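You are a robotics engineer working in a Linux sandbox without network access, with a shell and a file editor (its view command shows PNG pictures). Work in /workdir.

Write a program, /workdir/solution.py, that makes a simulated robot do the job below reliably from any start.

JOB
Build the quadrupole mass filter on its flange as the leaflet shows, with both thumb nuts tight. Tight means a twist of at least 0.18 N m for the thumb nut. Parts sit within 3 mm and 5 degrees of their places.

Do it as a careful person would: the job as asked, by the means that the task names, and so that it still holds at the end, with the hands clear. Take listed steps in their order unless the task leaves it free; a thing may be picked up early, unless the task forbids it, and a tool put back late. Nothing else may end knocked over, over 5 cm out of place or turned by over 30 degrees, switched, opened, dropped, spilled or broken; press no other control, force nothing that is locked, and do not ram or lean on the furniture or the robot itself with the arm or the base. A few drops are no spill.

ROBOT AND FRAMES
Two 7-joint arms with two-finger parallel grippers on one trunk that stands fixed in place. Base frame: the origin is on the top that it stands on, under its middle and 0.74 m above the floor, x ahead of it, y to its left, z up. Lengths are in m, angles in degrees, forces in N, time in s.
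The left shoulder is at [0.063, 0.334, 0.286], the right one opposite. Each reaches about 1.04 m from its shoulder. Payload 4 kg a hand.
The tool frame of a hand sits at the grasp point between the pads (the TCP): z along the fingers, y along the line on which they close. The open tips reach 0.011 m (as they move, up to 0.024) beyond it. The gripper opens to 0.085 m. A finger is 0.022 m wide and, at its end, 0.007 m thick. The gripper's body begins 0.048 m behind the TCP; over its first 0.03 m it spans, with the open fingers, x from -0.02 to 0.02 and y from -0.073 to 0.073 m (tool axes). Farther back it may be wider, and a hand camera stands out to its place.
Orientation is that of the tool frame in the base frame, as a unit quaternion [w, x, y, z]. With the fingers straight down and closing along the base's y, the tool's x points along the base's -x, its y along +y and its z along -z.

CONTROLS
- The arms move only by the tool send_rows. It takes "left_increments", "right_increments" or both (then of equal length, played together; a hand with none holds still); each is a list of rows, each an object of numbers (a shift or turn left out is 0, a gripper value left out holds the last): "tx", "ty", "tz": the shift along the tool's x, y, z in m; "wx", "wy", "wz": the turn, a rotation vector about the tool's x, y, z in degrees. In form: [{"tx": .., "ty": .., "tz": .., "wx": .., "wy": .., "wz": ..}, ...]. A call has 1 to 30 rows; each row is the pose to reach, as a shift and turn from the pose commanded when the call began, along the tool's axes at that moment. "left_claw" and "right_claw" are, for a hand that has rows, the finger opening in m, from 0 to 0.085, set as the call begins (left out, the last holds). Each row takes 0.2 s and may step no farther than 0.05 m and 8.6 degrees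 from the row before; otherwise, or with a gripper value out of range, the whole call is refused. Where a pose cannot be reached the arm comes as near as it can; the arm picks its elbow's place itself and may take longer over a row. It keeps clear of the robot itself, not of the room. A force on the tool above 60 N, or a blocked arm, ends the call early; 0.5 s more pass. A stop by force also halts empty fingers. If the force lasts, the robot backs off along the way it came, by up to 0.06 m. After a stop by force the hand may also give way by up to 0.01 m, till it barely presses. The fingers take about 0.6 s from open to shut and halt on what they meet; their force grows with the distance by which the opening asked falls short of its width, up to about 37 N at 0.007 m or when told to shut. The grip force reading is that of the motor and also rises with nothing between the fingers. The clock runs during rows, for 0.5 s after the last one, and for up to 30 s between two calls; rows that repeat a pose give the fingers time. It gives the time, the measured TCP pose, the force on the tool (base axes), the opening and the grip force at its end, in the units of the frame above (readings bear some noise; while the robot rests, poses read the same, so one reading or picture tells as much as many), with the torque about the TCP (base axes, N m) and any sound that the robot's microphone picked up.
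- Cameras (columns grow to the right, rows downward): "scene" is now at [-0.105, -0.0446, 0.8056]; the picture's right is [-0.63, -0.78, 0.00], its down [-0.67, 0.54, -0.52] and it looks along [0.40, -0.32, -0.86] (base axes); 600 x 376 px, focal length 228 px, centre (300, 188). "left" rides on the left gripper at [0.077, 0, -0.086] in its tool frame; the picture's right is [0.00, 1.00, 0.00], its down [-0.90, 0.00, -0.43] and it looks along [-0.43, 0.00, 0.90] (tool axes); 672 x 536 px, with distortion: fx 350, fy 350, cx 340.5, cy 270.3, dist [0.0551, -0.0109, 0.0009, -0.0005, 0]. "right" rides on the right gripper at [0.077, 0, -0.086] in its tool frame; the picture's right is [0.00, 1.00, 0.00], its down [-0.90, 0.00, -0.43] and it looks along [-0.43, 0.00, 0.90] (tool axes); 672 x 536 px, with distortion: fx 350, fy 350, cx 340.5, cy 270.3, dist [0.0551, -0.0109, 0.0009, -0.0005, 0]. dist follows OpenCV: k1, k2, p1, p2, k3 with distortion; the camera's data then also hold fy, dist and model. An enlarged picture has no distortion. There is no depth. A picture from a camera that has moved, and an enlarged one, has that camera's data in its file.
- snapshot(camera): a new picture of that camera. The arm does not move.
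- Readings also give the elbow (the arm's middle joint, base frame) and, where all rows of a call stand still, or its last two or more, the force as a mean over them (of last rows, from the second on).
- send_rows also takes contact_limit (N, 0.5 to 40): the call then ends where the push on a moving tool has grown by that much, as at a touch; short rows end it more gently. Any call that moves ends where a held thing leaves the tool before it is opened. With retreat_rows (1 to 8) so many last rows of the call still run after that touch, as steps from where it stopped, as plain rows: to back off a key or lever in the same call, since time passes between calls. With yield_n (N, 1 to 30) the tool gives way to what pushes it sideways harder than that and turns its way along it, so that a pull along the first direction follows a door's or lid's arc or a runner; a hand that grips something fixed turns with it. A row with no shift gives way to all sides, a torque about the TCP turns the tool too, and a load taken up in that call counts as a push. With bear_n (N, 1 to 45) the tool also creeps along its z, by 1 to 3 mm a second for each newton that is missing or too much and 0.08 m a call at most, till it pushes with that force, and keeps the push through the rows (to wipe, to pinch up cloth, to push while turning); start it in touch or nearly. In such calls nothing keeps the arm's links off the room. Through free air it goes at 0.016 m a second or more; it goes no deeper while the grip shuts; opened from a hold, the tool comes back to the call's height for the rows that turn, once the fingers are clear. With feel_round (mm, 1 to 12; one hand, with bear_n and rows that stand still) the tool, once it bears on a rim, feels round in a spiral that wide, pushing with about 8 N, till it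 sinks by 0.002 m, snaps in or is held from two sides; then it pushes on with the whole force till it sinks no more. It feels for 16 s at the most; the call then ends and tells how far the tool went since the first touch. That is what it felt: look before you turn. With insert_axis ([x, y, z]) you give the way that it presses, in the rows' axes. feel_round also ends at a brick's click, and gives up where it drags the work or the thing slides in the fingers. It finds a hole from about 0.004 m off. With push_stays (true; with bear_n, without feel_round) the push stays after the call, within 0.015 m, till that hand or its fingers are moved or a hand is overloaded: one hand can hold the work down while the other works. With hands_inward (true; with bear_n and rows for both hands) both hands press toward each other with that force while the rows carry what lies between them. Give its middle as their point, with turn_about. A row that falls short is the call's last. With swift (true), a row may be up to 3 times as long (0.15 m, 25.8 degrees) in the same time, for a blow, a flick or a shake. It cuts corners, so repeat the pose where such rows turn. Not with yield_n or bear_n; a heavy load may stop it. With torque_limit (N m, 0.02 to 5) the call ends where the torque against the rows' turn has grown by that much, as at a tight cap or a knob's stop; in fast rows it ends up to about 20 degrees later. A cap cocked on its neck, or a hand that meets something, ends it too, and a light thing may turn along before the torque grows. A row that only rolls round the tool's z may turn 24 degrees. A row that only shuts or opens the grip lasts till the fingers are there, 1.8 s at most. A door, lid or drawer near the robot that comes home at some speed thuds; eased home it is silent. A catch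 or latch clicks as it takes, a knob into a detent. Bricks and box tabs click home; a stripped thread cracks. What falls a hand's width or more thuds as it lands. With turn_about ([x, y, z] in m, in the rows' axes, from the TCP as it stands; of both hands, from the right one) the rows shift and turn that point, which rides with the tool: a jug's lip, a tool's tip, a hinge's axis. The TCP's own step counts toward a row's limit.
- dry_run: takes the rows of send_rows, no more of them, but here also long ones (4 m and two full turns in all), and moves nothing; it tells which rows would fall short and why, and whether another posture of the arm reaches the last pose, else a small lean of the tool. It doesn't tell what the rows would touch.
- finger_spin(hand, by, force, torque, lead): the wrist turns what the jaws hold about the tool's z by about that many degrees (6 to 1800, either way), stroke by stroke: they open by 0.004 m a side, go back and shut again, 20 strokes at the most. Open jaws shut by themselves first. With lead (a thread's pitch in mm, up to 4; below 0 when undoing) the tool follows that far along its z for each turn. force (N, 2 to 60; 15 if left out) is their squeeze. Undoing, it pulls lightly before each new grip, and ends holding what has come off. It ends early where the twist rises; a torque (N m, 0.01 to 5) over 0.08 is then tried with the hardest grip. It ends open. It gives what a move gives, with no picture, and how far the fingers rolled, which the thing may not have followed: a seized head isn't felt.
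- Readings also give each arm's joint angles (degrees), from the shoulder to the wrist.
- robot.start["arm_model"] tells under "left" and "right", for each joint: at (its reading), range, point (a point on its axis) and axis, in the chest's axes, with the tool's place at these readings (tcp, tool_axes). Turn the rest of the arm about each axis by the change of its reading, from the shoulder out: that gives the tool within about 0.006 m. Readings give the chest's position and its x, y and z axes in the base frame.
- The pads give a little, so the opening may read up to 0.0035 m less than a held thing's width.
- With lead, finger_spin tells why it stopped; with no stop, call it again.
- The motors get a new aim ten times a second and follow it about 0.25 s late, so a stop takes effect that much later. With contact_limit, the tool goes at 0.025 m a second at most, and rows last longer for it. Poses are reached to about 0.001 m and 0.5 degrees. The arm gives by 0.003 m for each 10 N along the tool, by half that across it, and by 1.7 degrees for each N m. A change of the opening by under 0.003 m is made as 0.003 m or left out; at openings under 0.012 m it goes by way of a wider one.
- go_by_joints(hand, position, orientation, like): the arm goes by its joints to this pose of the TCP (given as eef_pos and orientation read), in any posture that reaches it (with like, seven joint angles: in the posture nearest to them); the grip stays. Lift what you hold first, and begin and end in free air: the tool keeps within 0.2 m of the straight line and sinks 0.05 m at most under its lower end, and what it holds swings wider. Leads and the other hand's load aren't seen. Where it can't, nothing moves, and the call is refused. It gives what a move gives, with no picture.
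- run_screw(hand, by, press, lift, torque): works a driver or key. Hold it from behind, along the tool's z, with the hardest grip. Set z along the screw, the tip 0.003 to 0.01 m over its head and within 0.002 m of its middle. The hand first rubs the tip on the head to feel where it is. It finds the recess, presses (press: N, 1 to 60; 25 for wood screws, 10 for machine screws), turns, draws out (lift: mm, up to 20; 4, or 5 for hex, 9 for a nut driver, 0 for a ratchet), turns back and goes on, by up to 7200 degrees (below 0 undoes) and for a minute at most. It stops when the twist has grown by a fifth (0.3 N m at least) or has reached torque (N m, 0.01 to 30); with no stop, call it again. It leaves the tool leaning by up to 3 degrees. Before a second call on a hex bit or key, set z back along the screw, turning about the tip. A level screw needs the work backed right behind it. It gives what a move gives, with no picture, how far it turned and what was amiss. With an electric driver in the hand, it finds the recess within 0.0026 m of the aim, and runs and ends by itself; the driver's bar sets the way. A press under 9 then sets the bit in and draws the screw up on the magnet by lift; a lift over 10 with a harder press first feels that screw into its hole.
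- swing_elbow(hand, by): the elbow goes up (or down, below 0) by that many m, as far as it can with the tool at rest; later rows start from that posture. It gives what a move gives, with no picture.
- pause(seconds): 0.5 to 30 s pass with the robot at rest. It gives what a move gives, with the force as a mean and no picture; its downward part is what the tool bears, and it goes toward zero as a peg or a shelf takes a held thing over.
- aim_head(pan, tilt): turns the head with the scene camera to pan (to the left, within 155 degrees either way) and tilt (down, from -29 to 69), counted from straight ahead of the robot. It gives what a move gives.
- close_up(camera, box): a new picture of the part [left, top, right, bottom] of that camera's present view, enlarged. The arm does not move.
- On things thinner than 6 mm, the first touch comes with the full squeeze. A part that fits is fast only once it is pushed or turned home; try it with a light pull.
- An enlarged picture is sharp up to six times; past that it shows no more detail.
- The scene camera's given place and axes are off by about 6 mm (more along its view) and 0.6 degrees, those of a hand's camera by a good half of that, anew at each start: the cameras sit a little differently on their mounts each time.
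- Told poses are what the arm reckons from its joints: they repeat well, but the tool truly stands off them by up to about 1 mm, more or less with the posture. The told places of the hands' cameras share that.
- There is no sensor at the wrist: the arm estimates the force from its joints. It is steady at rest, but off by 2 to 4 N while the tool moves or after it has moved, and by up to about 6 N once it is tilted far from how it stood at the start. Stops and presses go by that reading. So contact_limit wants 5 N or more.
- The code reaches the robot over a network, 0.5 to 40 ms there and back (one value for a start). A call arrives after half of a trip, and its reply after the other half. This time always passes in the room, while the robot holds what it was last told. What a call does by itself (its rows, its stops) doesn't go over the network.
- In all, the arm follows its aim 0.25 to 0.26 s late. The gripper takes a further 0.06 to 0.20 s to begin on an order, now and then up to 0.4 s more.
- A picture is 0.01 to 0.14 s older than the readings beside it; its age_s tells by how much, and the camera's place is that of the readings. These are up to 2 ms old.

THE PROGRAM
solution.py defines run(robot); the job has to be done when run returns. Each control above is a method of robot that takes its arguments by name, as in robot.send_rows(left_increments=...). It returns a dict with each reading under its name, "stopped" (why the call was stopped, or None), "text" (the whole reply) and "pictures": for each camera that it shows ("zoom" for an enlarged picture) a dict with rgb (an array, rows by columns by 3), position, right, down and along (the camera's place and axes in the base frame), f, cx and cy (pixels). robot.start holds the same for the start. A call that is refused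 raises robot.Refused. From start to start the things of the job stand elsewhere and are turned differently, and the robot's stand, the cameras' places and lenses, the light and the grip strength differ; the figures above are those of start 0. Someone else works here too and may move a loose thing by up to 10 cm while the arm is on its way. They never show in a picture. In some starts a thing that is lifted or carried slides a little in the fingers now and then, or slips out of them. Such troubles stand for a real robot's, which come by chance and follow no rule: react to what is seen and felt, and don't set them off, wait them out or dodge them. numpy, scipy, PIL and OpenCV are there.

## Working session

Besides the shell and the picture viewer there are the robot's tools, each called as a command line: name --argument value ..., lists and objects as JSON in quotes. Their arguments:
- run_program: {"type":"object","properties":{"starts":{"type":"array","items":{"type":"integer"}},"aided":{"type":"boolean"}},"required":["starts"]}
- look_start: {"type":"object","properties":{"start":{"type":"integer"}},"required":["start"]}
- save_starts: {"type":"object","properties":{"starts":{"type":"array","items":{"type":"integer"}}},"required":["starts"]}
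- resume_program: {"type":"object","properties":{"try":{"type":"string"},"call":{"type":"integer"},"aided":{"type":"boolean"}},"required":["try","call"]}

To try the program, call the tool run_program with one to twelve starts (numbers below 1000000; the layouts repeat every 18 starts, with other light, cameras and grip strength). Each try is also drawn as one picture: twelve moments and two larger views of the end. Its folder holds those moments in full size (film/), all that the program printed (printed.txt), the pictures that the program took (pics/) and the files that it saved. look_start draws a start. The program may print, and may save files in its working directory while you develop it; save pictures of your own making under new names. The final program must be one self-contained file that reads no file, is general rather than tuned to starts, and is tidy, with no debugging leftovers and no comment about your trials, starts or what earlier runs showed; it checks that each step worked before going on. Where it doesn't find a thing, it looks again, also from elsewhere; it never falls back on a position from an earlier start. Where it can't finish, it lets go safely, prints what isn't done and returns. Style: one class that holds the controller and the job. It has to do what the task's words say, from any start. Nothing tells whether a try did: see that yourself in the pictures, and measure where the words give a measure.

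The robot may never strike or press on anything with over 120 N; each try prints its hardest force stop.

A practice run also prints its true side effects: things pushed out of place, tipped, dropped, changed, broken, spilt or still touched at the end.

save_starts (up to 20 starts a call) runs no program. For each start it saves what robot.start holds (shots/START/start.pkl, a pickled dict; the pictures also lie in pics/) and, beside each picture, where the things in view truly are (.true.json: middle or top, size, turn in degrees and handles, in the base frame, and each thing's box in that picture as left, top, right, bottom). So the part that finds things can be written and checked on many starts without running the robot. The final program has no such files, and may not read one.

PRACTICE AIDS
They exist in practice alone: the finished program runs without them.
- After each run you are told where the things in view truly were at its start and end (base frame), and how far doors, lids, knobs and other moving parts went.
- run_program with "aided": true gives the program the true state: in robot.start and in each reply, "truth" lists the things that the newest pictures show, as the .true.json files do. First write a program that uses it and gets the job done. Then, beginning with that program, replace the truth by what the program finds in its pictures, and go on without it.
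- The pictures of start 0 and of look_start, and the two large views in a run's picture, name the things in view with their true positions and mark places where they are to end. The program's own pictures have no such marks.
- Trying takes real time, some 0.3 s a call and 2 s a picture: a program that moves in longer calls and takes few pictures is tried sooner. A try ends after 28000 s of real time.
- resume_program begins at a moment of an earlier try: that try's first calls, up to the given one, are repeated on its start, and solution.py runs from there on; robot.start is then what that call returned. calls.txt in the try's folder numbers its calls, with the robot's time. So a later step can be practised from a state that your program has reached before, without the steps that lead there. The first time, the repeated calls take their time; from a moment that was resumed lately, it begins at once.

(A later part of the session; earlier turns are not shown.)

run_program --starts '[1,2,5,6,8,9,11,12,14,16]' --aided true

```text
start 1: the program ran to its end; ended at 1099 s after 669 calls; force stops 0; side effects: wq lower was dropped, not set down; wq pole2 was dropped, not set down; wq exit was dropped, not set down; picture: runs/026_start1/film.png
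truly, at the start (base frame, m): entrance lens middle [0.155, -0.205, 0.018], turned -14.0 degrees; white pole collar middle [0.239, -0.246, 0.024], turned 13.0 degrees; pink pole collar middle [0.29, -0.161, 0.022], turned -14.0 degrees; exit lens middle [0.174, -0.132, 0.02], turned -14.0 degrees; pole rod middle [0.672, -0.136, 0.058], turned 1.0 degrees; pole rod middle [0.716, -0.136, 0.058], turned 1.0 degrees; pole rod middle [0.76, -0.135, 0.058], turned 1.0 degrees; pole rod middle [0.804, -0.135, 0.058], turned 1.0 degrees; long sleeve middle [0.672, -0.192, 0.04], turned 1.0 degrees; long sleeve middle [0.804, -0.191, 0.04], turned 1.0 degrees; short spacer middle [0.815, -0.235, 0.016], turned -69.0 degrees; thumb nut middle [0.698, -0.244, 0.016], turned 1.0 degrees; thumb nut middle [0.78, -0.243, 0.016], turned 1.0 degrees; blue lab t-shirt middle [0.367, 0.042, 0.044], its own corners (two of the hem, then the upper outer ends) [[0.376, -0.052, 0.004], [0.348, 0.052, 0.002], [0.496, -0.038, 0.012], [0.308, -0.027, 0.001]], the middle of its top edge [0.4, 0.153, 0.004], 12% lying open; quadrupole leaflet middle [0.803, 0.1, 0.133], turned 20.0 degrees; quadrupole flange middle [0.48, -0.19, 0.077], turned 0.0 degrees
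truly, at the end (base frame, m): entrance lens middle [0.481, -0.19, 0.026], turned -1.0 degrees; white pole collar middle [0.481, -0.19, 0.035], turned 179.0 degrees; pink pole collar middle [0.48, -0.19, 0.113], turned 0.0 degrees; exit lens middle [0.491, -0.143, 0.02], turned 172.0 degrees; pole rod middle [0.473, -0.182, 0.081], turned 3.0 degrees; pole rod middle [0.488, -0.198, 0.081], turned -42.0 degrees; pole rod middle [0.489, -0.182, 0.081], turned 35.0 degrees; pole rod middle [0.472, -0.198, 0.081], turned -8.0 degrees; long sleeve middle [0.446, -0.19, 0.075], turned -23.0 degrees; short spacer middle [0.514, -0.19, 0.127], turned -82.0 degrees; long sleeve middle [0.514, -0.19, 0.075], turned -15.0 degrees; short spacer middle [0.446, -0.19, 0.127], turned -33.0 degrees; thumb nut middle [0.698, -0.244, 0.016], turned 1.0 degrees; thumb nut middle [0.78, -0.243, 0.016], turned 1.0 degrees; quadrupole flange middle [0.48, -0.19, 0.077], turned 0.0 degrees; lens board middle [0.222, -0.183, 0.008], turned -14.0 degrees
Setback: the white collar slipped out of the fingers.
Setback: the rod slipped out of the fingers.
Setback: the rod hangs where it cannot be taken.
Setback: the rod hangs where it cannot be taken.
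Setback: the rod hangs where it cannot be taken.
Setback: the rod hangs where it cannot be taken.
Setback: the rod hangs where it cannot be taken.
Setback: the rod hangs where it cannot be taken.
Setback: the rod hangs where it cannot be taken.
Setback: the rod hangs where it cannot be taken.
Setback: the rod hangs where it cannot be taken.
Setback: the spacer slipped out of the fingers.
Setback: the exit lens slipped out of the fingers.
Setback: the exit lens slipped out of the fingers.
Setback: there is no way to take the exit lens.
Setback: there is no way to take the exit lens.
Setback: there is no way to take the exit lens.
eback (most recent call last):
  File "solution.py", line 1629, in run
    try: b.build()
         ~~~~~~~^^
  File "solution.py", line 1543, in build
    self.install(step)
    ~~~~~~~~~~~~^^^^^^
  File "solution.py", line 1575, in g
    try: r = f(s, *a, **k)
             ~^^^^^^^^^^^^
  File "solution.py", line 1439, in install
    self.fetch(step, self.locate(step.kind, attempt))
                     ~~~~~~~~~~~^^^^^^^^^^^^^^^^^^^^
  File "solution.py", line 1661, in _loc2
    if attempt >= 7: raise SystemError('enough')
                     ^^^^^^^^^^^^^^^^^^^^^^^^^^^
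SystemError: enough

start 2: the program ran to its end; ended at 1088 s after 793 calls; force stops 0; side effects: none; picture: runs/026_start2/film.png
truly, at the start (base frame, m): entrance lens middle [0.065, -0.227, 0.018], turned 2.0 degrees; white pole collar middle [0.182, -0.213, 0.024], turned 175.0 degrees; pink pole collar middle [0.182, -0.147, 0.022], turned 2.0 degrees; exit lens middle [0.062, -0.151, 0.02], turned 2.0 degrees; pole rod middle [0.575, -0.166, 0.058], turned 8.0 degrees; pole rod middle [0.619, -0.159, 0.058], turned 8.0 degrees; pole rod middle [0.662, -0.153, 0.058], turned 8.0 degrees; pole rod middle [0.706, -0.146, 0.058], turned 8.0 degrees; long sleeve middle [0.583, -0.221, 0.04], turned 8.0 degrees; short spacer middle [0.656, -0.244, 0.016], turned -93.0 degrees; long sleeve middle [0.714, -0.202, 0.04], turned 8.0 degrees; short spacer middle [0.67, -0.208, 0.016], turned 8.0 degrees; thumb nut middle [0.6, -0.258, 0.016], turned 105.0 degrees; thumb nut middle [0.697, -0.257, 0.016], turned 8.0 degrees; quadrupole leaflet middle [0.656, 0.02, 0.133], turned -1.0 degrees; pole board middle [0.649, -0.211, 0.019], turned 8.0 degrees
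truly, at the end (base frame, m): entrance lens middle [0.38, -0.19, 0.026], turned 0.0 degrees; white pole collar middle [0.38, -0.19, 0.035], turned -179.0 degrees; pink pole collar middle [0.38, -0.19, 0.113], turned 0.0 degrees; exit lens middle [0.38, -0.19, 0.138], turned 0.0 degrees; pole rod middle [0.388, -0.181, 0.081], turned -19.0 degrees; pole rod middle [0.372, -0.182, 0.081], turned 17.0 degrees; pole rod middle [0.388, -0.197, 0.081], turned 4.0 degrees; pole rod middle [0.372, -0.198, 0.081], turned 51.0 degrees; long sleeve middle [0.346, -0.19, 0.075], turned -23.0 degrees; short spacer middle [0.346, -0.19, 0.127], turned -59.0 degrees; long sleeve middle [0.414, -0.19, 0.075], turned 68.0 degrees; short spacer middle [0.414, -0.19, 0.127], turned 39.0 degrees; thumb nut middle [0.346, -0.19, 0.15], turned 119.0 degrees; thumb nut middle [0.414, -0.19, 0.145], turned -16.0 degrees; blue lab t-shirt middle [0.267, 0.042, 0.043], its own corners (two of the hem, then the upper outer ends) [[0.272, -0.057, 0.002], [0.248, 0.052, 0.002], [0.398, -0.037, 0.012], [0.206, -0.027, 0.001]], the middle of its top edge [0.3, 0.153, 0.004], 12% lying open
Setback: the sleeve slipped out of the fingers.
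Setback: the rod slipped out of the fingers.
Setback: the left arm was held up on its way.
Setback: the rod cannot be brought to the flange.
Setback: the rod cannot be brought to the flange.
Setback: the spacer slipped out of the fingers.
Setback: the exit lens slipped out of the fingers.
Setback: the nut slipped out of the fingers.
Setback: the nut slipped out of the fingers.
The mass filter is built, and both thumb nuts are tight.

start 5: the program ran to its end; ended at 889 s after 643 calls; force stops 0; side effects: none; picture: runs/026_start5/film.png
truly, at the start (base frame, m): entrance lens middle [0.034, -0.205, 0.018], turned -8.0 degrees; white pole collar middle [0.161, -0.252, 0.022], turned 60.0 degrees; pink pole collar middle [0.175, -0.143, 0.022], turned -7.0 degrees; exit lens middle [0.044, -0.13, 0.02], turned -8.0 degrees; pole rod middle [0.577, -0.141, 0.058], turned 7.0 degrees; pole rod middle [0.621, -0.136, 0.058], turned 7.0 degrees; pole rod middle [0.665, -0.131, 0.058], turned 7.0 degrees; pole rod middle [0.708, -0.125, 0.058], turned 7.0 degrees; long sleeve middle [0.584, -0.197, 0.04], turned 7.0 degrees; short spacer middle [0.628, -0.192, 0.016], turned 7.0 degrees; long sleeve middle [0.715, -0.181, 0.04], turned 7.0 degrees; short spacer middle [0.6, -0.167, 0.016], turned -142.0 degrees; thumb nut middle [0.606, -0.251, 0.016], turned -178.0 degrees; thumb nut middle [0.672, -0.228, 0.016], turned 108.0 degrees; blue lab t-shirt middle [0.267, 0.042, 0.044], its own corners (two of the hem, then the upper outer ends) [[0.276, -0.052, 0.004], [0.248, 0.052, 0.002], [0.396, -0.039, 0.012], [0.208, -0.027, 0.001]], the middle of its top edge [0.3, 0.152, 0.004], 12% lying open; quadrupole flange middle [0.38, -0.19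, 0.077], turned 0.0 degrees
truly, at the end (base frame, m): entrance lens middle [0.38, -0.191, 0.026], turned 0.0 degrees; white pole collar middle [0.381, -0.19, 0.035], turned 0.0 degrees; pink pole collar middle [0.381, -0.19, 0.113], turned 0.0 degrees; exit lens middle [0.392, -0.149, 0.02], turned 0.0 degrees; pole rod middle [0.389, -0.183, 0.081], turned -11.0 degrees; pole rod middle [0.389, -0.198, 0.081], turned 15.0 degrees; pole rod middle [0.373, -0.183, 0.081], turned 18.0 degrees; pole rod middle [0.373, -0.199, 0.081], turned -12.0 degrees; long sleeve middle [0.347, -0.19, 0.075], turned 178.0 degrees; short spacer middle [0.347, -0.19, 0.127], turned -5.0 degrees; long sleeve middle [0.414, -0.191, 0.075], turned -23.0 degrees; short spacer middle [0.414, -0.19, 0.127], turned 144.0 degrees; thumb nut middle [0.606, -0.251, 0.016], turned -178.0 degrees; thumb nut middle [0.672, -0.228, 0.016], turned 108.0 degrees; quadrupole flange middle [0.38, -0.19, 0.077], turned 0.0 degrees; blue lab t-shirt middle [0.267, 0.042, 0.044], its own corners (two of the hem, then the upper outer ends) [[0.276, -0.052, 0.004], [0.248, 0.052, 0.002], [0.396, -0.039, 0.012], [0.208, -0.027, 0.001]], the middle of its top edge [0.3, 0.152, 0.004], 12% lying open
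Setback: the white collar slipped out of the fingers.
Setback: the sleeve slipped out of the fingers.
Setback: the spacer slipped out of the fingers.
Setback: the exit lens slipped out of the fingers.
Setback: there is no way to take the exit lens.
Setback: there is no way to take the exit lens.
Setback: there is no way to take the exit lens.
Setback: there is no way to take the exit lens.
Setback: there is no way to take the exit lens.
Setback: there is no way to take the exit lens.
eback (most recent call last):
  File "solution.py", line 1629, in run
    try: b.build()
         ~~~~~~~^^
  File "solution.py", line 1543, in build
    self.install(step)
    ~~~~~~~~~~~~^^^^^^
  File "solution.py", line 1575, in g
    try: r = f(s, *a, **k)
             ~^^^^^^^^^^^^
  File "solution.py", line 1439, in install
    self.fetch(step, self.locate(step.kind, attempt))
                     ~~~~~~~~~~~^^^^^^^^^^^^^^^^^^^^
  File "solution.py", line 1661, in _loc2
    if attempt >= 7: raise SystemError('enough')
                     ^^^^^^^^^^^^^^^^^^^^^^^^^^^
SystemError: enough

start 6: the program ran to its end; ended at 1855 s after 2521 calls; force stops 0; side effects: none; picture: runs/026_start6/film.png
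truly, at the start (base frame, m): entrance lens middle [0.157, -0.245, 0.018], turned 4.0 degrees; white pole collar middle [0.277, -0.237, 0.024], turned 4.0 degrees; pink pole collar middle [0.249, -0.147, 0.022], turned -107.0 degrees; exit lens middle [0.152, -0.169, 0.02], turned 4.0 degrees; pole rod middle [0.677, -0.197, 0.058], turned 35.0 degrees; pole rod middle [0.713, -0.172, 0.058], turned 35.0 degrees; pole rod middle [0.749, -0.147, 0.058], turned 35.0 degrees; pole rod middle [0.785, -0.121, 0.058], turned 35.0 degrees; long sleeve middle [0.709, -0.243, 0.04], turned 35.0 degrees; short spacer middle [0.717, -0.203, 0.016], turned 32.0 degrees; long sleeve middle [0.817, -0.167, 0.04], turned 35.0 degrees; short spacer middle [0.754, -0.178, 0.016], turned -81.0 degrees; thumb nut middle [0.76, -0.253, 0.016], turned -143.0 degrees; thumb nut middle [0.793, -0.211, 0.016], turned 119.0 degrees; blue lab t-shirt middle [0.367, 0.042, 0.044], its own corners (two of the hem, then the upper outer ends) [[0.376, -0.052, 0.004], [0.348, 0.052, 0.002], [0.496, -0.038, 0.012], [0.308, -0.027, 0.001]], the middle of its top edge [0.4, 0.153, 0.004], 12% lying open; quadrupole leaflet middle [0.763, 0.096, 0.133], turned 9.0 degrees
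truly, at the end (base frame, m): entrance lens middle [0.57, -0.271, 0.026], turned 18.0 degrees; white pole collar middle [0.57, -0.271, 0.035], turned 18.0 degrees; pink pole collar middle [0.57, -0.271, 0.113], turned -161.0 degrees; exit lens middle [0.569, -0.271, 0.138], turned 19.0 degrees; pole rod middle [0.56, -0.266, 0.081], turned 52.0 degrees; pole rod middle [0.58, -0.276, 0.081], turned 77.0 degrees; pole rod middle [0.575, -0.261, 0.081], turned 32.0 degrees; pole rod middle [0.565, -0.281, 0.081], turned 22.0 degrees; long sleeve middle [0.537, -0.282, 0.075], turned 83.0 degrees; short spacer middle [0.537, -0.282, 0.127], turned 100.0 degrees; short spacer middle [0.602, -0.26, 0.127], turned 8.0 degrees; thumb nut middle [0.537, -0.282, 0.15], turned -154.0 degrees; thumb nut middle [0.688, -0.374, 0.008], turned 75.0 degrees; quadrupole flange middle [0.569, -0.271, 0.077], turned 19.0 degrees; pole board middle [0.763, -0.205, 0.019], turned 35.0 degrees; blue lab t-shirt middle [0.367, 0.043, 0.042], its own corners (two of the hem, then the upper outer ends) [[0.376, -0.052, 0.004], [0.348, 0.052, 0.002], [0.497, -0.037, 0.012], [0.308, -0.027, 0.001]], the middle of its top edge [0.4, 0.153, 0.004], 12% lying open
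Setback: the entrance lens slipped out of the fingers.
Setback: the sleeve slipped out of the fingers.
Setback: row 1 steps farther than a row can; nothing moved.
Setback: the rod slipped out of the fingers.
Setback: the spacer slipped out of the fingers.
Setback: the exit lens slipped out of the fingers.
Setback: the fingers met something on their way to the exit lens.
Setback: the nut slipped out of the fingers.
Setback: no nut is to be seen.
Setback: there is no way to take the nut.
Setback: the fingers did not shut on the nut.
eback (most recent call last):
  File "solution.py", line 1629, in run
    try: b.build()
         ~~~~~~~^^
  File "solution.py", line 1543, in build
    self.install(step)
    ~~~~~~~~~~~~^^^^^^
  File "solution.py", line 1575, in g
    try: r = f(s, *a, **k)
             ~^^^^^^^^^^^^
  File "solution.py", line 1439, in install
    self.fetch(step, self.locate(step.kind, attempt))
                     ~~~~~~~~~~~^^^^^^^^^^^^^^^^^^^^
  File "solution.py", line 1661, in _loc2
    if attempt >= 7: raise SystemError('enough')
                     ^^^^^^^^^^^^^^^^^^^^^^^^^^^
SystemError: enough

start 8: the program ran to its end; ended at 945 s after 694 calls; force stops 0; side effects: none; picture: runs/026_start8/film.png
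truly, at the start (base frame, m): entrance lens middle [0.038, -0.224, 0.018], turned -1.0 degrees; white pole collar middle [0.158, -0.226, 0.024], turned -1.0 degrees; pink pole collar middle [0.16, -0.15, 0.022], turned -1.0 degrees; exit lens middle [0.04, -0.148, 0.02], turned -1.0 degrees; pole rod middle [0.584, -0.134, 0.058], turned 0.0 degrees; pole rod middle [0.628, -0.134, 0.058], turned 0.0 degrees; pole rod middle [0.672, -0.134, 0.058], turned 0.0 degrees; pole rod middle [0.716, -0.134, 0.058], turned 0.0 degrees; long sleeve middle [0.584, -0.19, 0.04], turned 0.0 degrees; short spacer middle [0.615, -0.187, 0.016], turned -123.0 degrees; long sleeve middle [0.716, -0.19, 0.04], turned 0.0 degrees; short spacer middle [0.647, -0.233, 0.016], turned 156.0 degrees; thumb nut middle [0.574, -0.24, 0.016], turned -148.0 degrees; thumb nut middle [0.691, -0.242, 0.016], turned 0.0 degrees; blue lab t-shirt middle [0.267, 0.042, 0.044], its own corners (two of the hem, then the upper outer ends) [[0.276, -0.052, 0.004], [0.248, 0.052, 0.002], [0.396, -0.039, 0.012], [0.208, -0.027, 0.001]], the middle of its top edge [0.3, 0.152, 0.004], 12% lying open; quadrupole flange middle [0.38, -0.19, 0.077], turned 0.0 degrees
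truly, at the end (base frame, m): entrance lens middle [0.38, -0.19, 0.026], turned 1.0 degrees; white pole collar middle [0.38, -0.19, 0.035], turned 1.0 degrees; pink pole collar middle [0.38, -0.19, 0.113], turned 0.0 degrees; exit lens middle [0.336, -0.083, 0.004], turned 9.0 degrees; pole rod middle [0.388, -0.182, 0.081], turned -11.0 degrees; pole rod middle [0.372, -0.182, 0.081], turned 16.0 degrees; pole rod middle [0.387, -0.198, 0.081], turned -18.0 degrees; pole rod middle [0.372, -0.198, 0.081], turned -53.0 degrees; long sleeve middle [0.346, -0.19, 0.075], turned -12.0 degrees; short spacer middle [0.414, -0.19, 0.127], turned -93.0 degrees; long sleeve middle [0.414, -0.19, 0.075], turned -33.0 degrees; short spacer middle [0.346, -0.19, 0.127], turned -163.0 degrees; thumb nut middle [0.574, -0.24, 0.016], turned -148.0 degrees; thumb nut middle [0.691, -0.242, 0.016], turned 0.0 degrees; blue lab t-shirt middle [0.267, 0.042, 0.044], its own corners (two of the hem, then the upper outer ends) [[0.276, -0.052, 0.004], [0.248, 0.052, 0.002], [0.396, -0.039, 0.012], [0.208, -0.027, 0.001]], the middle of its top edge [0.3, 0.152, 0.004], 12% lying open; quadrupole flange middle [0.38, -0.19, 0.077], turned 0.0 degrees
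Setback: the white collar slipped out of the fingers.
Setback: the rod slipped out of the fingers.
Setback: the rod cannot be brought to the flange.
Setback: the spacer slipped out of the fingers.
Setback: the spacer slipped out of the fingers.
Setback: the exit lens slipped out of the fingers.
eback (most recent call last):
  File "solution.py", line 1629, in run
    try: b.build()
         ~~~~~~~^^
  File "solution.py", line 1543, in build
    self.install(step)
    ~~~~~~~~~~~~^^^^^^
  File "solution.py", line 1575, in g
    try: r = f(s, *a, **k)
             ~^^^^^^^^^^^^
  File "solution.py", line 1439, in install
    self.fetch(step, self.locate(step.kind, attempt))
                     ~~~~~~~~~~~^^^^^^^^^^^^^^^^^^^^
  File "solution.py", line 1661, in _loc2
    if attempt >= 7: raise SystemError('enough')
                     ^^^^^^^^^^^^^^^^^^^^^^^^^^^
SystemError: enough

start 9: the program ran to its end; ended at 980 s after 683 calls; force stops 0; side effects: wq pole3 on the floor; wq lower was dropped, not set down; wq pole3 was dropped, not set down; picture: runs/026_start9/film.png
truly, at the start (base frame, m): entrance lens middle [0.056, -0.219, 0.018], turned 5.0 degrees; white pole collar middle [0.162, -0.217, 0.024], turned 55.0 degrees; pink pole collar middle [0.169, -0.133, 0.022], turned 5.0 degrees; exit lens middle [0.05, -0.143, 0.02], turned 5.0 degrees; pole rod middle [0.584, -0.129, 0.058], turned 2.0 degrees; pole rod middle [0.628, -0.128, 0.058], turned 2.0 degrees; pole rod middle [0.672, -0.126, 0.058], turned 2.0 degrees; pole rod middle [0.716, -0.124, 0.058], turned 2.0 degrees; long sleeve middle [0.586, -0.185, 0.04], turned 2.0 degrees; short spacer middle [0.698, -0.234, 0.016], turned -125.0 degrees; long sleeve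 middle [0.718, -0.18, 0.04], turned 2.0 degrees; short spacer middle [0.7, -0.153, 0.016], turned 118.0 degrees; thumb nut middle [0.614, -0.236, 0.016], turned 2.0 degrees; thumb nut middle [0.658, -0.24, 0.016], turned 28.0 degrees; quadrupole leaflet middle [0.748, 0.06, 0.133], turned 0.0 degrees; pole board middle [0.652, -0.183, 0.019], turned 2.0 degrees
truly, at the end (base frame, m): entrance lens middle [0.38, -0.19, 0.026], turned 0.0 degrees; white pole collar middle [0.38, -0.19, 0.035], turned -180.0 degrees; pink pole collar middle [0.379, -0.189, 0.113], turned 0.0 degrees; exit lens middle [0.05, -0.142, 0.02], turned 2.0 degrees; pole rod middle [0.388, -0.198, 0.081], turned 10.0 degrees; pole rod middle [0.372, -0.182, 0.081], turned 18.0 degrees; pole rod middle [0.388, -0.182, 0.081], turned -34.0 degrees; pole rod middle [0.359, -0.734, -0.734], turned 0.0 degrees; long sleeve middle [0.346, -0.19, 0.075], turned -8.0 degrees; short spacer middle [0.698, -0.234, 0.016], turned -125.0 degrees; long sleeve middle [0.414, -0.19, 0.075], turned -22.0 degrees; short spacer middle [0.7, -0.153, 0.016], turned 118.0 degrees; thumb nut middle [0.614, -0.236, 0.016], turned 2.0 degrees; thumb nut middle [0.658, -0.24, 0.016], turned 28.0 degrees; quadrupole flange middle [0.38, -0.19, 0.077], turned 0.0 degrees; blue lab t-shirt middle [0.267, 0.042, 0.044], its own corners (two of the hem, then the upper outer ends) [[0.276, -0.052, 0.004], [0.248, 0.052, 0.002], [0.396, -0.039, 0.012], [0.208, -0.027, 0.001]], the middle of its top edge [0.3, 0.152, 0.004], 12% lying open
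Setback: the white collar slipped out of the fingers.
Setback: the sleeve slipped out of the fingers.
Setback: the rod slipped out of the fingers.
Setback: the rod slipped out of the fingers.
Setback: the rod is not where it was seen.
Setback: the fingers did not shut on the rod.
Setback: there is no way to take the rod.
Setback: the rod is not where it was seen.
Setback: there is no way to take the rod.
eback (most recent call last):
  File "solution.py", line 1629, in run
    try: b.build()
         ~~~~~~~^^
  File "solution.py", line 1543, in build
    self.install(step)
    ~~~~~~~~~~~~^^^^^^
  File "solution.py", line 1575, in g
    try: r = f(s, *a, **k)
             ~^^^^^^^^^^^^
  File "solution.py", line 1439, in install
    self.fetch(step, self.locate(step.kind, attempt))
                     ~~~~~~~~~~~^^^^^^^^^^^^^^^^^^^^
  File "solution.py", line 1661, in _loc2
    if attempt >= 7: raise SystemError('enough')
                     ^^^^^^^^^^^^^^^^^^^^^^^^^^^
SystemError: enough

start 11: the program ran to its end; ended at 754 s after 554 calls; force stops 0; side effects: none; picture: runs/026_start11/film.png
truly, at the start (base frame, m): entrance lens middle [0.149, -0.206, 0.018], turned -10.0 degrees; white pole collar middle [0.236, -0.25, 0.022], turned -52.0 degrees; pink pole collar middle [0.28, -0.152, 0.022], turned -10.0 degrees; exit lens middle [0.162, -0.131, 0.02], turned -10.0 degrees; pole rod middle [0.694, -0.122, 0.058], turned -10.0 degrees; pole rod middle [0.737, -0.13, 0.058], turned -10.0 degrees; long sleeve middle [0.684, -0.178, 0.04], turned -10.0 degrees; short spacer middle [0.727, -0.185, 0.016], turned -10.0 degrees; long sleeve middle [0.814, -0.201, 0.04], turned -10.0 degrees; short spacer middle [0.77, -0.193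, 0.016], turned -10.0 degrees; thumb nut middle [0.688, -0.242, 0.016], turned -55.0 degrees; thumb nut middle [0.757, -0.257, 0.016], turned -122.0 degrees; blue lab t-shirt middle [0.367, 0.042, 0.044], its own corners (two of the hem, then the upper outer ends) [[0.376, -0.052, 0.004], [0.348, 0.052, 0.002], [0.496, -0.039, 0.012], [0.308, -0.027, 0.001]], the middle of its top edge [0.4, 0.152, 0.004], 12% lying open; quadrupole leaflet middle [0.821, 0.062, 0.133], turned -12.0 degrees; quadrupole flange middle [0.48, -0.19, 0.077], turned 0.0 degrees
truly, at the end (base frame, m): entrance lens middle [0.481, -0.19, 0.026], turned 0.0 degrees; white pole collar middle [0.48, -0.191, 0.035], turned 0.0 degrees; pink pole collar middle [0.48, -0.19, 0.113], turned 0.0 degrees; exit lens middle [0.48, -0.19, 0.138], turned 0.0 degrees; pole rod middle [0.472, -0.183, 0.081], turned -12.0 degrees; pole rod middle [0.488, -0.198, 0.081], turned -58.0 degrees; pole rod middle [0.472, -0.198, 0.081], turned -154.0 degrees; long sleeve middle [0.446, -0.19, 0.075], turned -24.0 degrees; short spacer middle [0.446, -0.19, 0.127], turned 4.0 degrees; long sleeve middle [0.514, -0.19, 0.075], turned -24.0 degrees; short spacer middle [0.514, -0.19, 0.127], turned -25.0 degrees; thumb nut middle [0.446, -0.19, 0.15], turned -122.0 degrees; thumb nut middle [0.514, -0.19, 0.15], turned -134.0 degrees; blue lab t-shirt middle [0.367, 0.042, 0.044], its own corners (two of the hem, then the upper outer ends) [[0.376, -0.052, 0.004], [0.348, 0.052, 0.002], [0.496, -0.039, 0.012], [0.308, -0.027, 0.001]], the middle of its top edge [0.4, 0.152, 0.004], 12% lying open
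Setback: the pink collar slipped out of the fingers.
Setback: the rod slipped out of the fingers.
Setback: the spacer slipped out of the fingers.
Setback: the spacer slipped out of the fingers.
Setback: the fingers did not shut on the nut.
Setback: the nut slipped out of the fingers.
The mass filter is built, and both thumb nuts are tight.

start 12: the program ran to its end; ended at 361 s after 329 calls; force stops 0; side effects: none; picture: runs/026_start12/film.png
truly, at the start (base frame, m): entrance lens middle [0.044, -0.216, 0.018], turned -2.0 degrees; white pole collar middle [0.151, -0.251, 0.021], turned -86.0 degrees; pink pole collar middle [0.177, -0.124, 0.022], turned -172.0 degrees; exit lens middle [0.046, -0.14, 0.02], turned -2.0 degrees; pole rod middle [0.587, -0.125, 0.058], turned -6.0 degrees; pole rod middle [0.631, -0.13, 0.058], turned -6.0 degrees; pole rod middle [0.675, -0.134, 0.058], turned -6.0 degrees; long sleeve middle [0.581, -0.18, 0.04], turned -6.0 degrees; short spacer middle [0.641, -0.158, 0.016], turned 9.0 degrees; long sleeve middle [0.712, -0.195, 0.04], turned -6.0 degrees; short spacer middle [0.683, -0.193, 0.016], turned -44.0 degrees; thumb nut middle [0.6, -0.235, 0.016], turned -6.0 degrees; thumb nut middle [0.681, -0.244, 0.016], turned -6.0 degrees; quadrupole leaflet middle [0.688, 0.069, 0.133], turned 13.0 degrees; pole board middle [0.647, -0.188, 0.019], turned -6.0 degrees; blue lab t-shirt middle [0.267, 0.042, 0.044], its own corners (two of the hem, then the upper outer ends) [[0.276, -0.052, 0.004], [0.248, 0.052, 0.002], [0.396, -0.039, 0.012], [0.208, -0.027, 0.001]], the middle of its top edge [0.3, 0.152, 0.004], 12% lying open
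truly, at the end (base frame, m): entrance lens middle [0.075, -0.193, 0.017], turned -9.0 degrees; white pole collar middle [0.151, -0.251, 0.021], turned -86.0 degrees; pink pole collar middle [0.177, -0.124, 0.022], turned -172.0 degrees; exit lens middle [0.046, -0.14, 0.02], turned -2.0 degrees; pole rod middle [0.587, -0.125, 0.058], turned -6.0 degrees; pole rod middle [0.631, -0.13, 0.058], turned -6.0 degrees; pole rod middle [0.675, -0.134, 0.058], turned -6.0 degrees; long sleeve middle [0.581, -0.18, 0.04], turned -6.0 degrees; short spacer middle [0.641, -0.158, 0.016], turned 9.0 degrees; long sleeve middle [0.712, -0.195, 0.04], turned -6.0 degrees; short spacer middle [0.683, -0.193, 0.016], turned -44.0 degrees; thumb nut middle [0.6, -0.235, 0.016], turned -6.0 degrees; thumb nut middle [0.681, -0.244, 0.016], turned -6.0 degrees; lens board middle [0.105, -0.18, 0.008], turned -2.0 degrees; quadrupole flange middle [0.38, -0.19, 0.077], turned 0.0 degrees; blue lab t-shirt middle [0.267, 0.042, 0.044], its own corners (two of the hem, then the upper outer ends) [[0.276, -0.052, 0.004], [0.248, 0.052, 0.002], [0.396, -0.039, 0.012], [0.208, -0.027, 0.001]], the middle of its top edge [0.3, 0.152, 0.004], 12% lying open
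Setback: the entrance lens slipped out of the fingers.
Setback: the fingers did not shut on the entrance lens.
Setback: the fingers did not shut on the entrance lens.
Setback: the fingers did not shut on the entrance lens.
Setback: the fingers did not shut on the entrance lens.
eback (most recent call last):
  File "solution.py", line 1629, in run
    try: b.build()
         ~~~~~~~^^
  File "solution.py", line 1543, in build
    self.install(step)
    ~~~~~~~~~~~~^^^^^^
  File "solution.py", line 1575, in g
    try: r = f(s, *a, **k)
             ~^^^^^^^^^^^^
  File "solution.py", line 1439, in install
    self.fetch(step, self.locate(step.kind, attempt))
                     ~~~~~~~~~~~^^^^^^^^^^^^^^^^^^^^
  File "solution.py", line 1661, in _loc2
    if attempt >= 7: raise SystemError('enough')
                     ^^^^^^^^^^^^^^^^^^^^^^^^^^^
SystemError: enough

start 14: the program ran to its end; ended at 1610 s after 6345 calls; force stops 0; side effects: wq entrance was dropped, not set down; wq lower was dropped, not set down; wq pole2 was dropped, not set down; wq pole3 was dropped, not set down; picture: runs/026_start14/film.png
truly, at the start (base frame, m): entrance lens middle [0.053, -0.21, 0.018], turned -7.0 degrees; white pole collar middle [0.189, -0.239, 0.024], turned 42.0 degrees; pink pole collar middle [0.161, -0.123, 0.021], turned -86.0 degrees; exit lens middle [0.063, -0.135, 0.02], turned -7.0 degrees; pole rod middle [0.58, -0.127, 0.058], turned -2.0 degrees; pole rod middle [0.624, -0.128, 0.058], turned -2.0 degrees; pole rod middle [0.668, -0.13, 0.058], turned -2.0 degrees; pole rod middle [0.712, -0.131, 0.058], turned -2.0 degrees; long sleeve middle [0.578, -0.183, 0.04], turned -2.0 degrees; short spacer middle [0.621, -0.165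, 0.016], turned 44.0 degrees; long sleeve middle [0.71, -0.187, 0.04], turned -2.0 degrees; short spacer middle [0.591, -0.156, 0.016], turned -78.0 degrees; thumb nut middle [0.622, -0.223, 0.016], turned -61.0 degrees; thumb nut middle [0.695, -0.257, 0.016], turned 42.0 degrees; quadrupole leaflet middle [0.638, 0.095, 0.133], turned -5.0 degrees; pole board middle [0.644, -0.185, 0.019], turned -2.0 degrees
truly, at the end (base frame, m): entrance lens middle [0.379, -0.19, 0.026], turned -180.0 degrees; white pole collar middle [0.38, -0.19, 0.035], turned 180.0 degrees; pink pole collar middle [0.38, -0.19, 0.113], turned -180.0 degrees; exit lens middle [0.38, -0.19, 0.138], turned 0.0 degrees; pole rod middle [0.389, -0.182, 0.081], turned -8.0 degrees; pole rod middle [0.373, -0.182, 0.081], turned -3.0 degrees; pole rod middle [0.389, -0.197, 0.081], turned 177.0 degrees; pole rod middle [0.373, -0.198, 0.081], turned -102.0 degrees; long sleeve middle [0.346, -0.19, 0.075], turned 20.0 degrees; short spacer middle [0.346, -0.19, 0.127], turned 62.0 degrees; long sleeve middle [0.414, -0.19, 0.075], turned -33.0 degrees; short spacer middle [0.414, -0.19, 0.127], turned -164.0 degrees; thumb nut middle [0.346, -0.19, 0.15], turned -31.0 degrees; thumb nut middle [0.392, -0.195, 0.147], turned 39.0 degrees; blue lab t-shirt middle [0.267, 0.042, 0.044], its own corners (two of the hem, then the upper outer ends) [[0.276, -0.052, 0.004], [0.248, 0.052, 0.002], [0.396, -0.039, 0.012], [0.208, -0.027, 0.001]], the middle of its top edge [0.3, 0.152, 0.004], 12% lying open; quadrupole flange middle [0.38, -0.19, 0.077], turned 0.0 degrees
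Setback: the entrance lens slipped out of the fingers.
Setback: the white collar slipped out of the fingers.
Setback: the sleeve slipped out of the fingers.
Setback: the pink collar slipped out of the fingers.
Setback: the rod slipped out of the fingers.
Setback: the rod cannot be brought to the flange.
Setback: the rod slipped out of the fingers.
Setback: the spacer slipped out of the fingers.
Setback: the spacer slipped out of the fingers.
Setback: the nut slipped out of the fingers.
Setback: there is no way to take the nut.
Setback: there is no way to take the nut.
Setback: there is no way to take the nut.
Setback: the left arm did not get out of the way.
Setback: the left arm did not get out of the way.
Setback: there is no way to take the nut.
^^^^^^^^^^^
  File "solution.py", line 467, in fit
    seen = [self.edge_offsets(*view, self.nudged(pose, pivot, own @ nudge), reach)
            ~~~~~~~~~~~~~~~~~^^^^^^^^^^^^^^^^^^^^^^^^^^^^^^^^^^^^^^^^^^^^^^^^^^^^^
  File "solution.py", line 423, in edge_offsets
    inside = cv2.remap(picture.margin, at[None].astype(np.float32), None, cv2.INTER_NEAREST)[0] > 3
             ~~~~~~~~~^^^^^^^^^^^^^^^^^^^^^^^^^^^^^^^^^^^^^^^^^^^^^^^^^^^^^^^^^^^^^^^^^^^^^^
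cv2.error: OpenCV(4.12.0) /io/opencv/modules/imgproc/src/imgwarp.cpp:1703: error: (-215:Assertion failed) !_map1.empty() in function 'remap'

start 16: the program ran to its end; ended at 845 s after 612 calls; force stops 0; side effects: none; picture: runs/026_start16/film.png
truly, at the start (base frame, m): entrance lens middle [0.045, -0.209, 0.018], turned 4.0 degrees; white pole collar middle [0.165, -0.2, 0.024], turned 4.0 degrees; pink pole collar middle [0.159, -0.125, 0.022], turned 4.0 degrees; exit lens middle [0.039, -0.134, 0.02], turned 4.0 degrees; pole rod middle [0.584, -0.137, 0.058], turned 1.0 degrees; pole rod middle [0.628, -0.137, 0.058], turned 1.0 degrees; pole rod middle [0.672, -0.136, 0.058], turned 1.0 degrees; pole rod middle [0.716, -0.135, 0.058], turned 1.0 degrees; long sleeve middle [0.585, -0.193, 0.04], turned 1.0 degrees; short spacer middle [0.655, -0.251, 0.016], turned 149.0 degrees; long sleeve middle [0.717, -0.191, 0.04], turned 1.0 degrees; short spacer middle [0.691, -0.221, 0.016], turned -64.0 degrees; thumb nut middle [0.629, -0.193, 0.016], turned 13.0 degrees; thumb nut middle [0.606, -0.248, 0.016], turned -35.0 degrees; quadrupole leaflet middle [0.665, 0.054, 0.133], turned -15.0 degrees; pole board middle [0.651, -0.192, 0.019], turned 1.0 degrees
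truly, at the end (base frame, m): entrance lens middle [0.38, -0.189, 0.026], turned 180.0 degrees; white pole collar middle [0.38, -0.19, 0.035], turned 0.0 degrees; pink pole collar middle [0.38, -0.19, 0.113], turned 0.0 degrees; exit lens middle [0.38, -0.19, 0.138], turned 180.0 degrees; pole rod middle [0.388, -0.198, 0.081], turned 22.0 degrees; pole rod middle [0.388, -0.182, 0.081], turned -11.0 degrees; pole rod middle [0.372, -0.182, 0.081], turned -2.0 degrees; pole rod middle [0.372, -0.198, 0.081], turned -34.0 degrees; long sleeve middle [0.346, -0.19, 0.075], turned -11.0 degrees; short spacer middle [0.414, -0.19, 0.127], turned 151.0 degrees; long sleeve middle [0.414, -0.19, 0.075], turned -27.0 degrees; short spacer middle [0.346, -0.19, 0.127], turned -104.0 degrees; thumb nut middle [0.346, -0.19, 0.15], turned -16.0 degrees; thumb nut middle [0.414, -0.19, 0.15], turned 131.0 degrees; blue lab t-shirt middle [0.267, 0.042, 0.044], its own corners (two of the hem, then the upper outer ends) [[0.276, -0.052, 0.004], [0.248, 0.052, 0.002], [0.396, -0.039, 0.012], [0.208, -0.027, 0.001]], the middle of its top edge [0.3, 0.152, 0.004], 12% lying open
Setback: the entrance lens slipped out of the fingers.
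Setback: the pink collar slipped out of the fingers.
Setback: the rod slipped out of the fingers.
Setback: the spacer slipped out of the fingers.
Setback: the nut slipped out of the fingers.
The mass filter is built, and both thumb nuts are tight.
```

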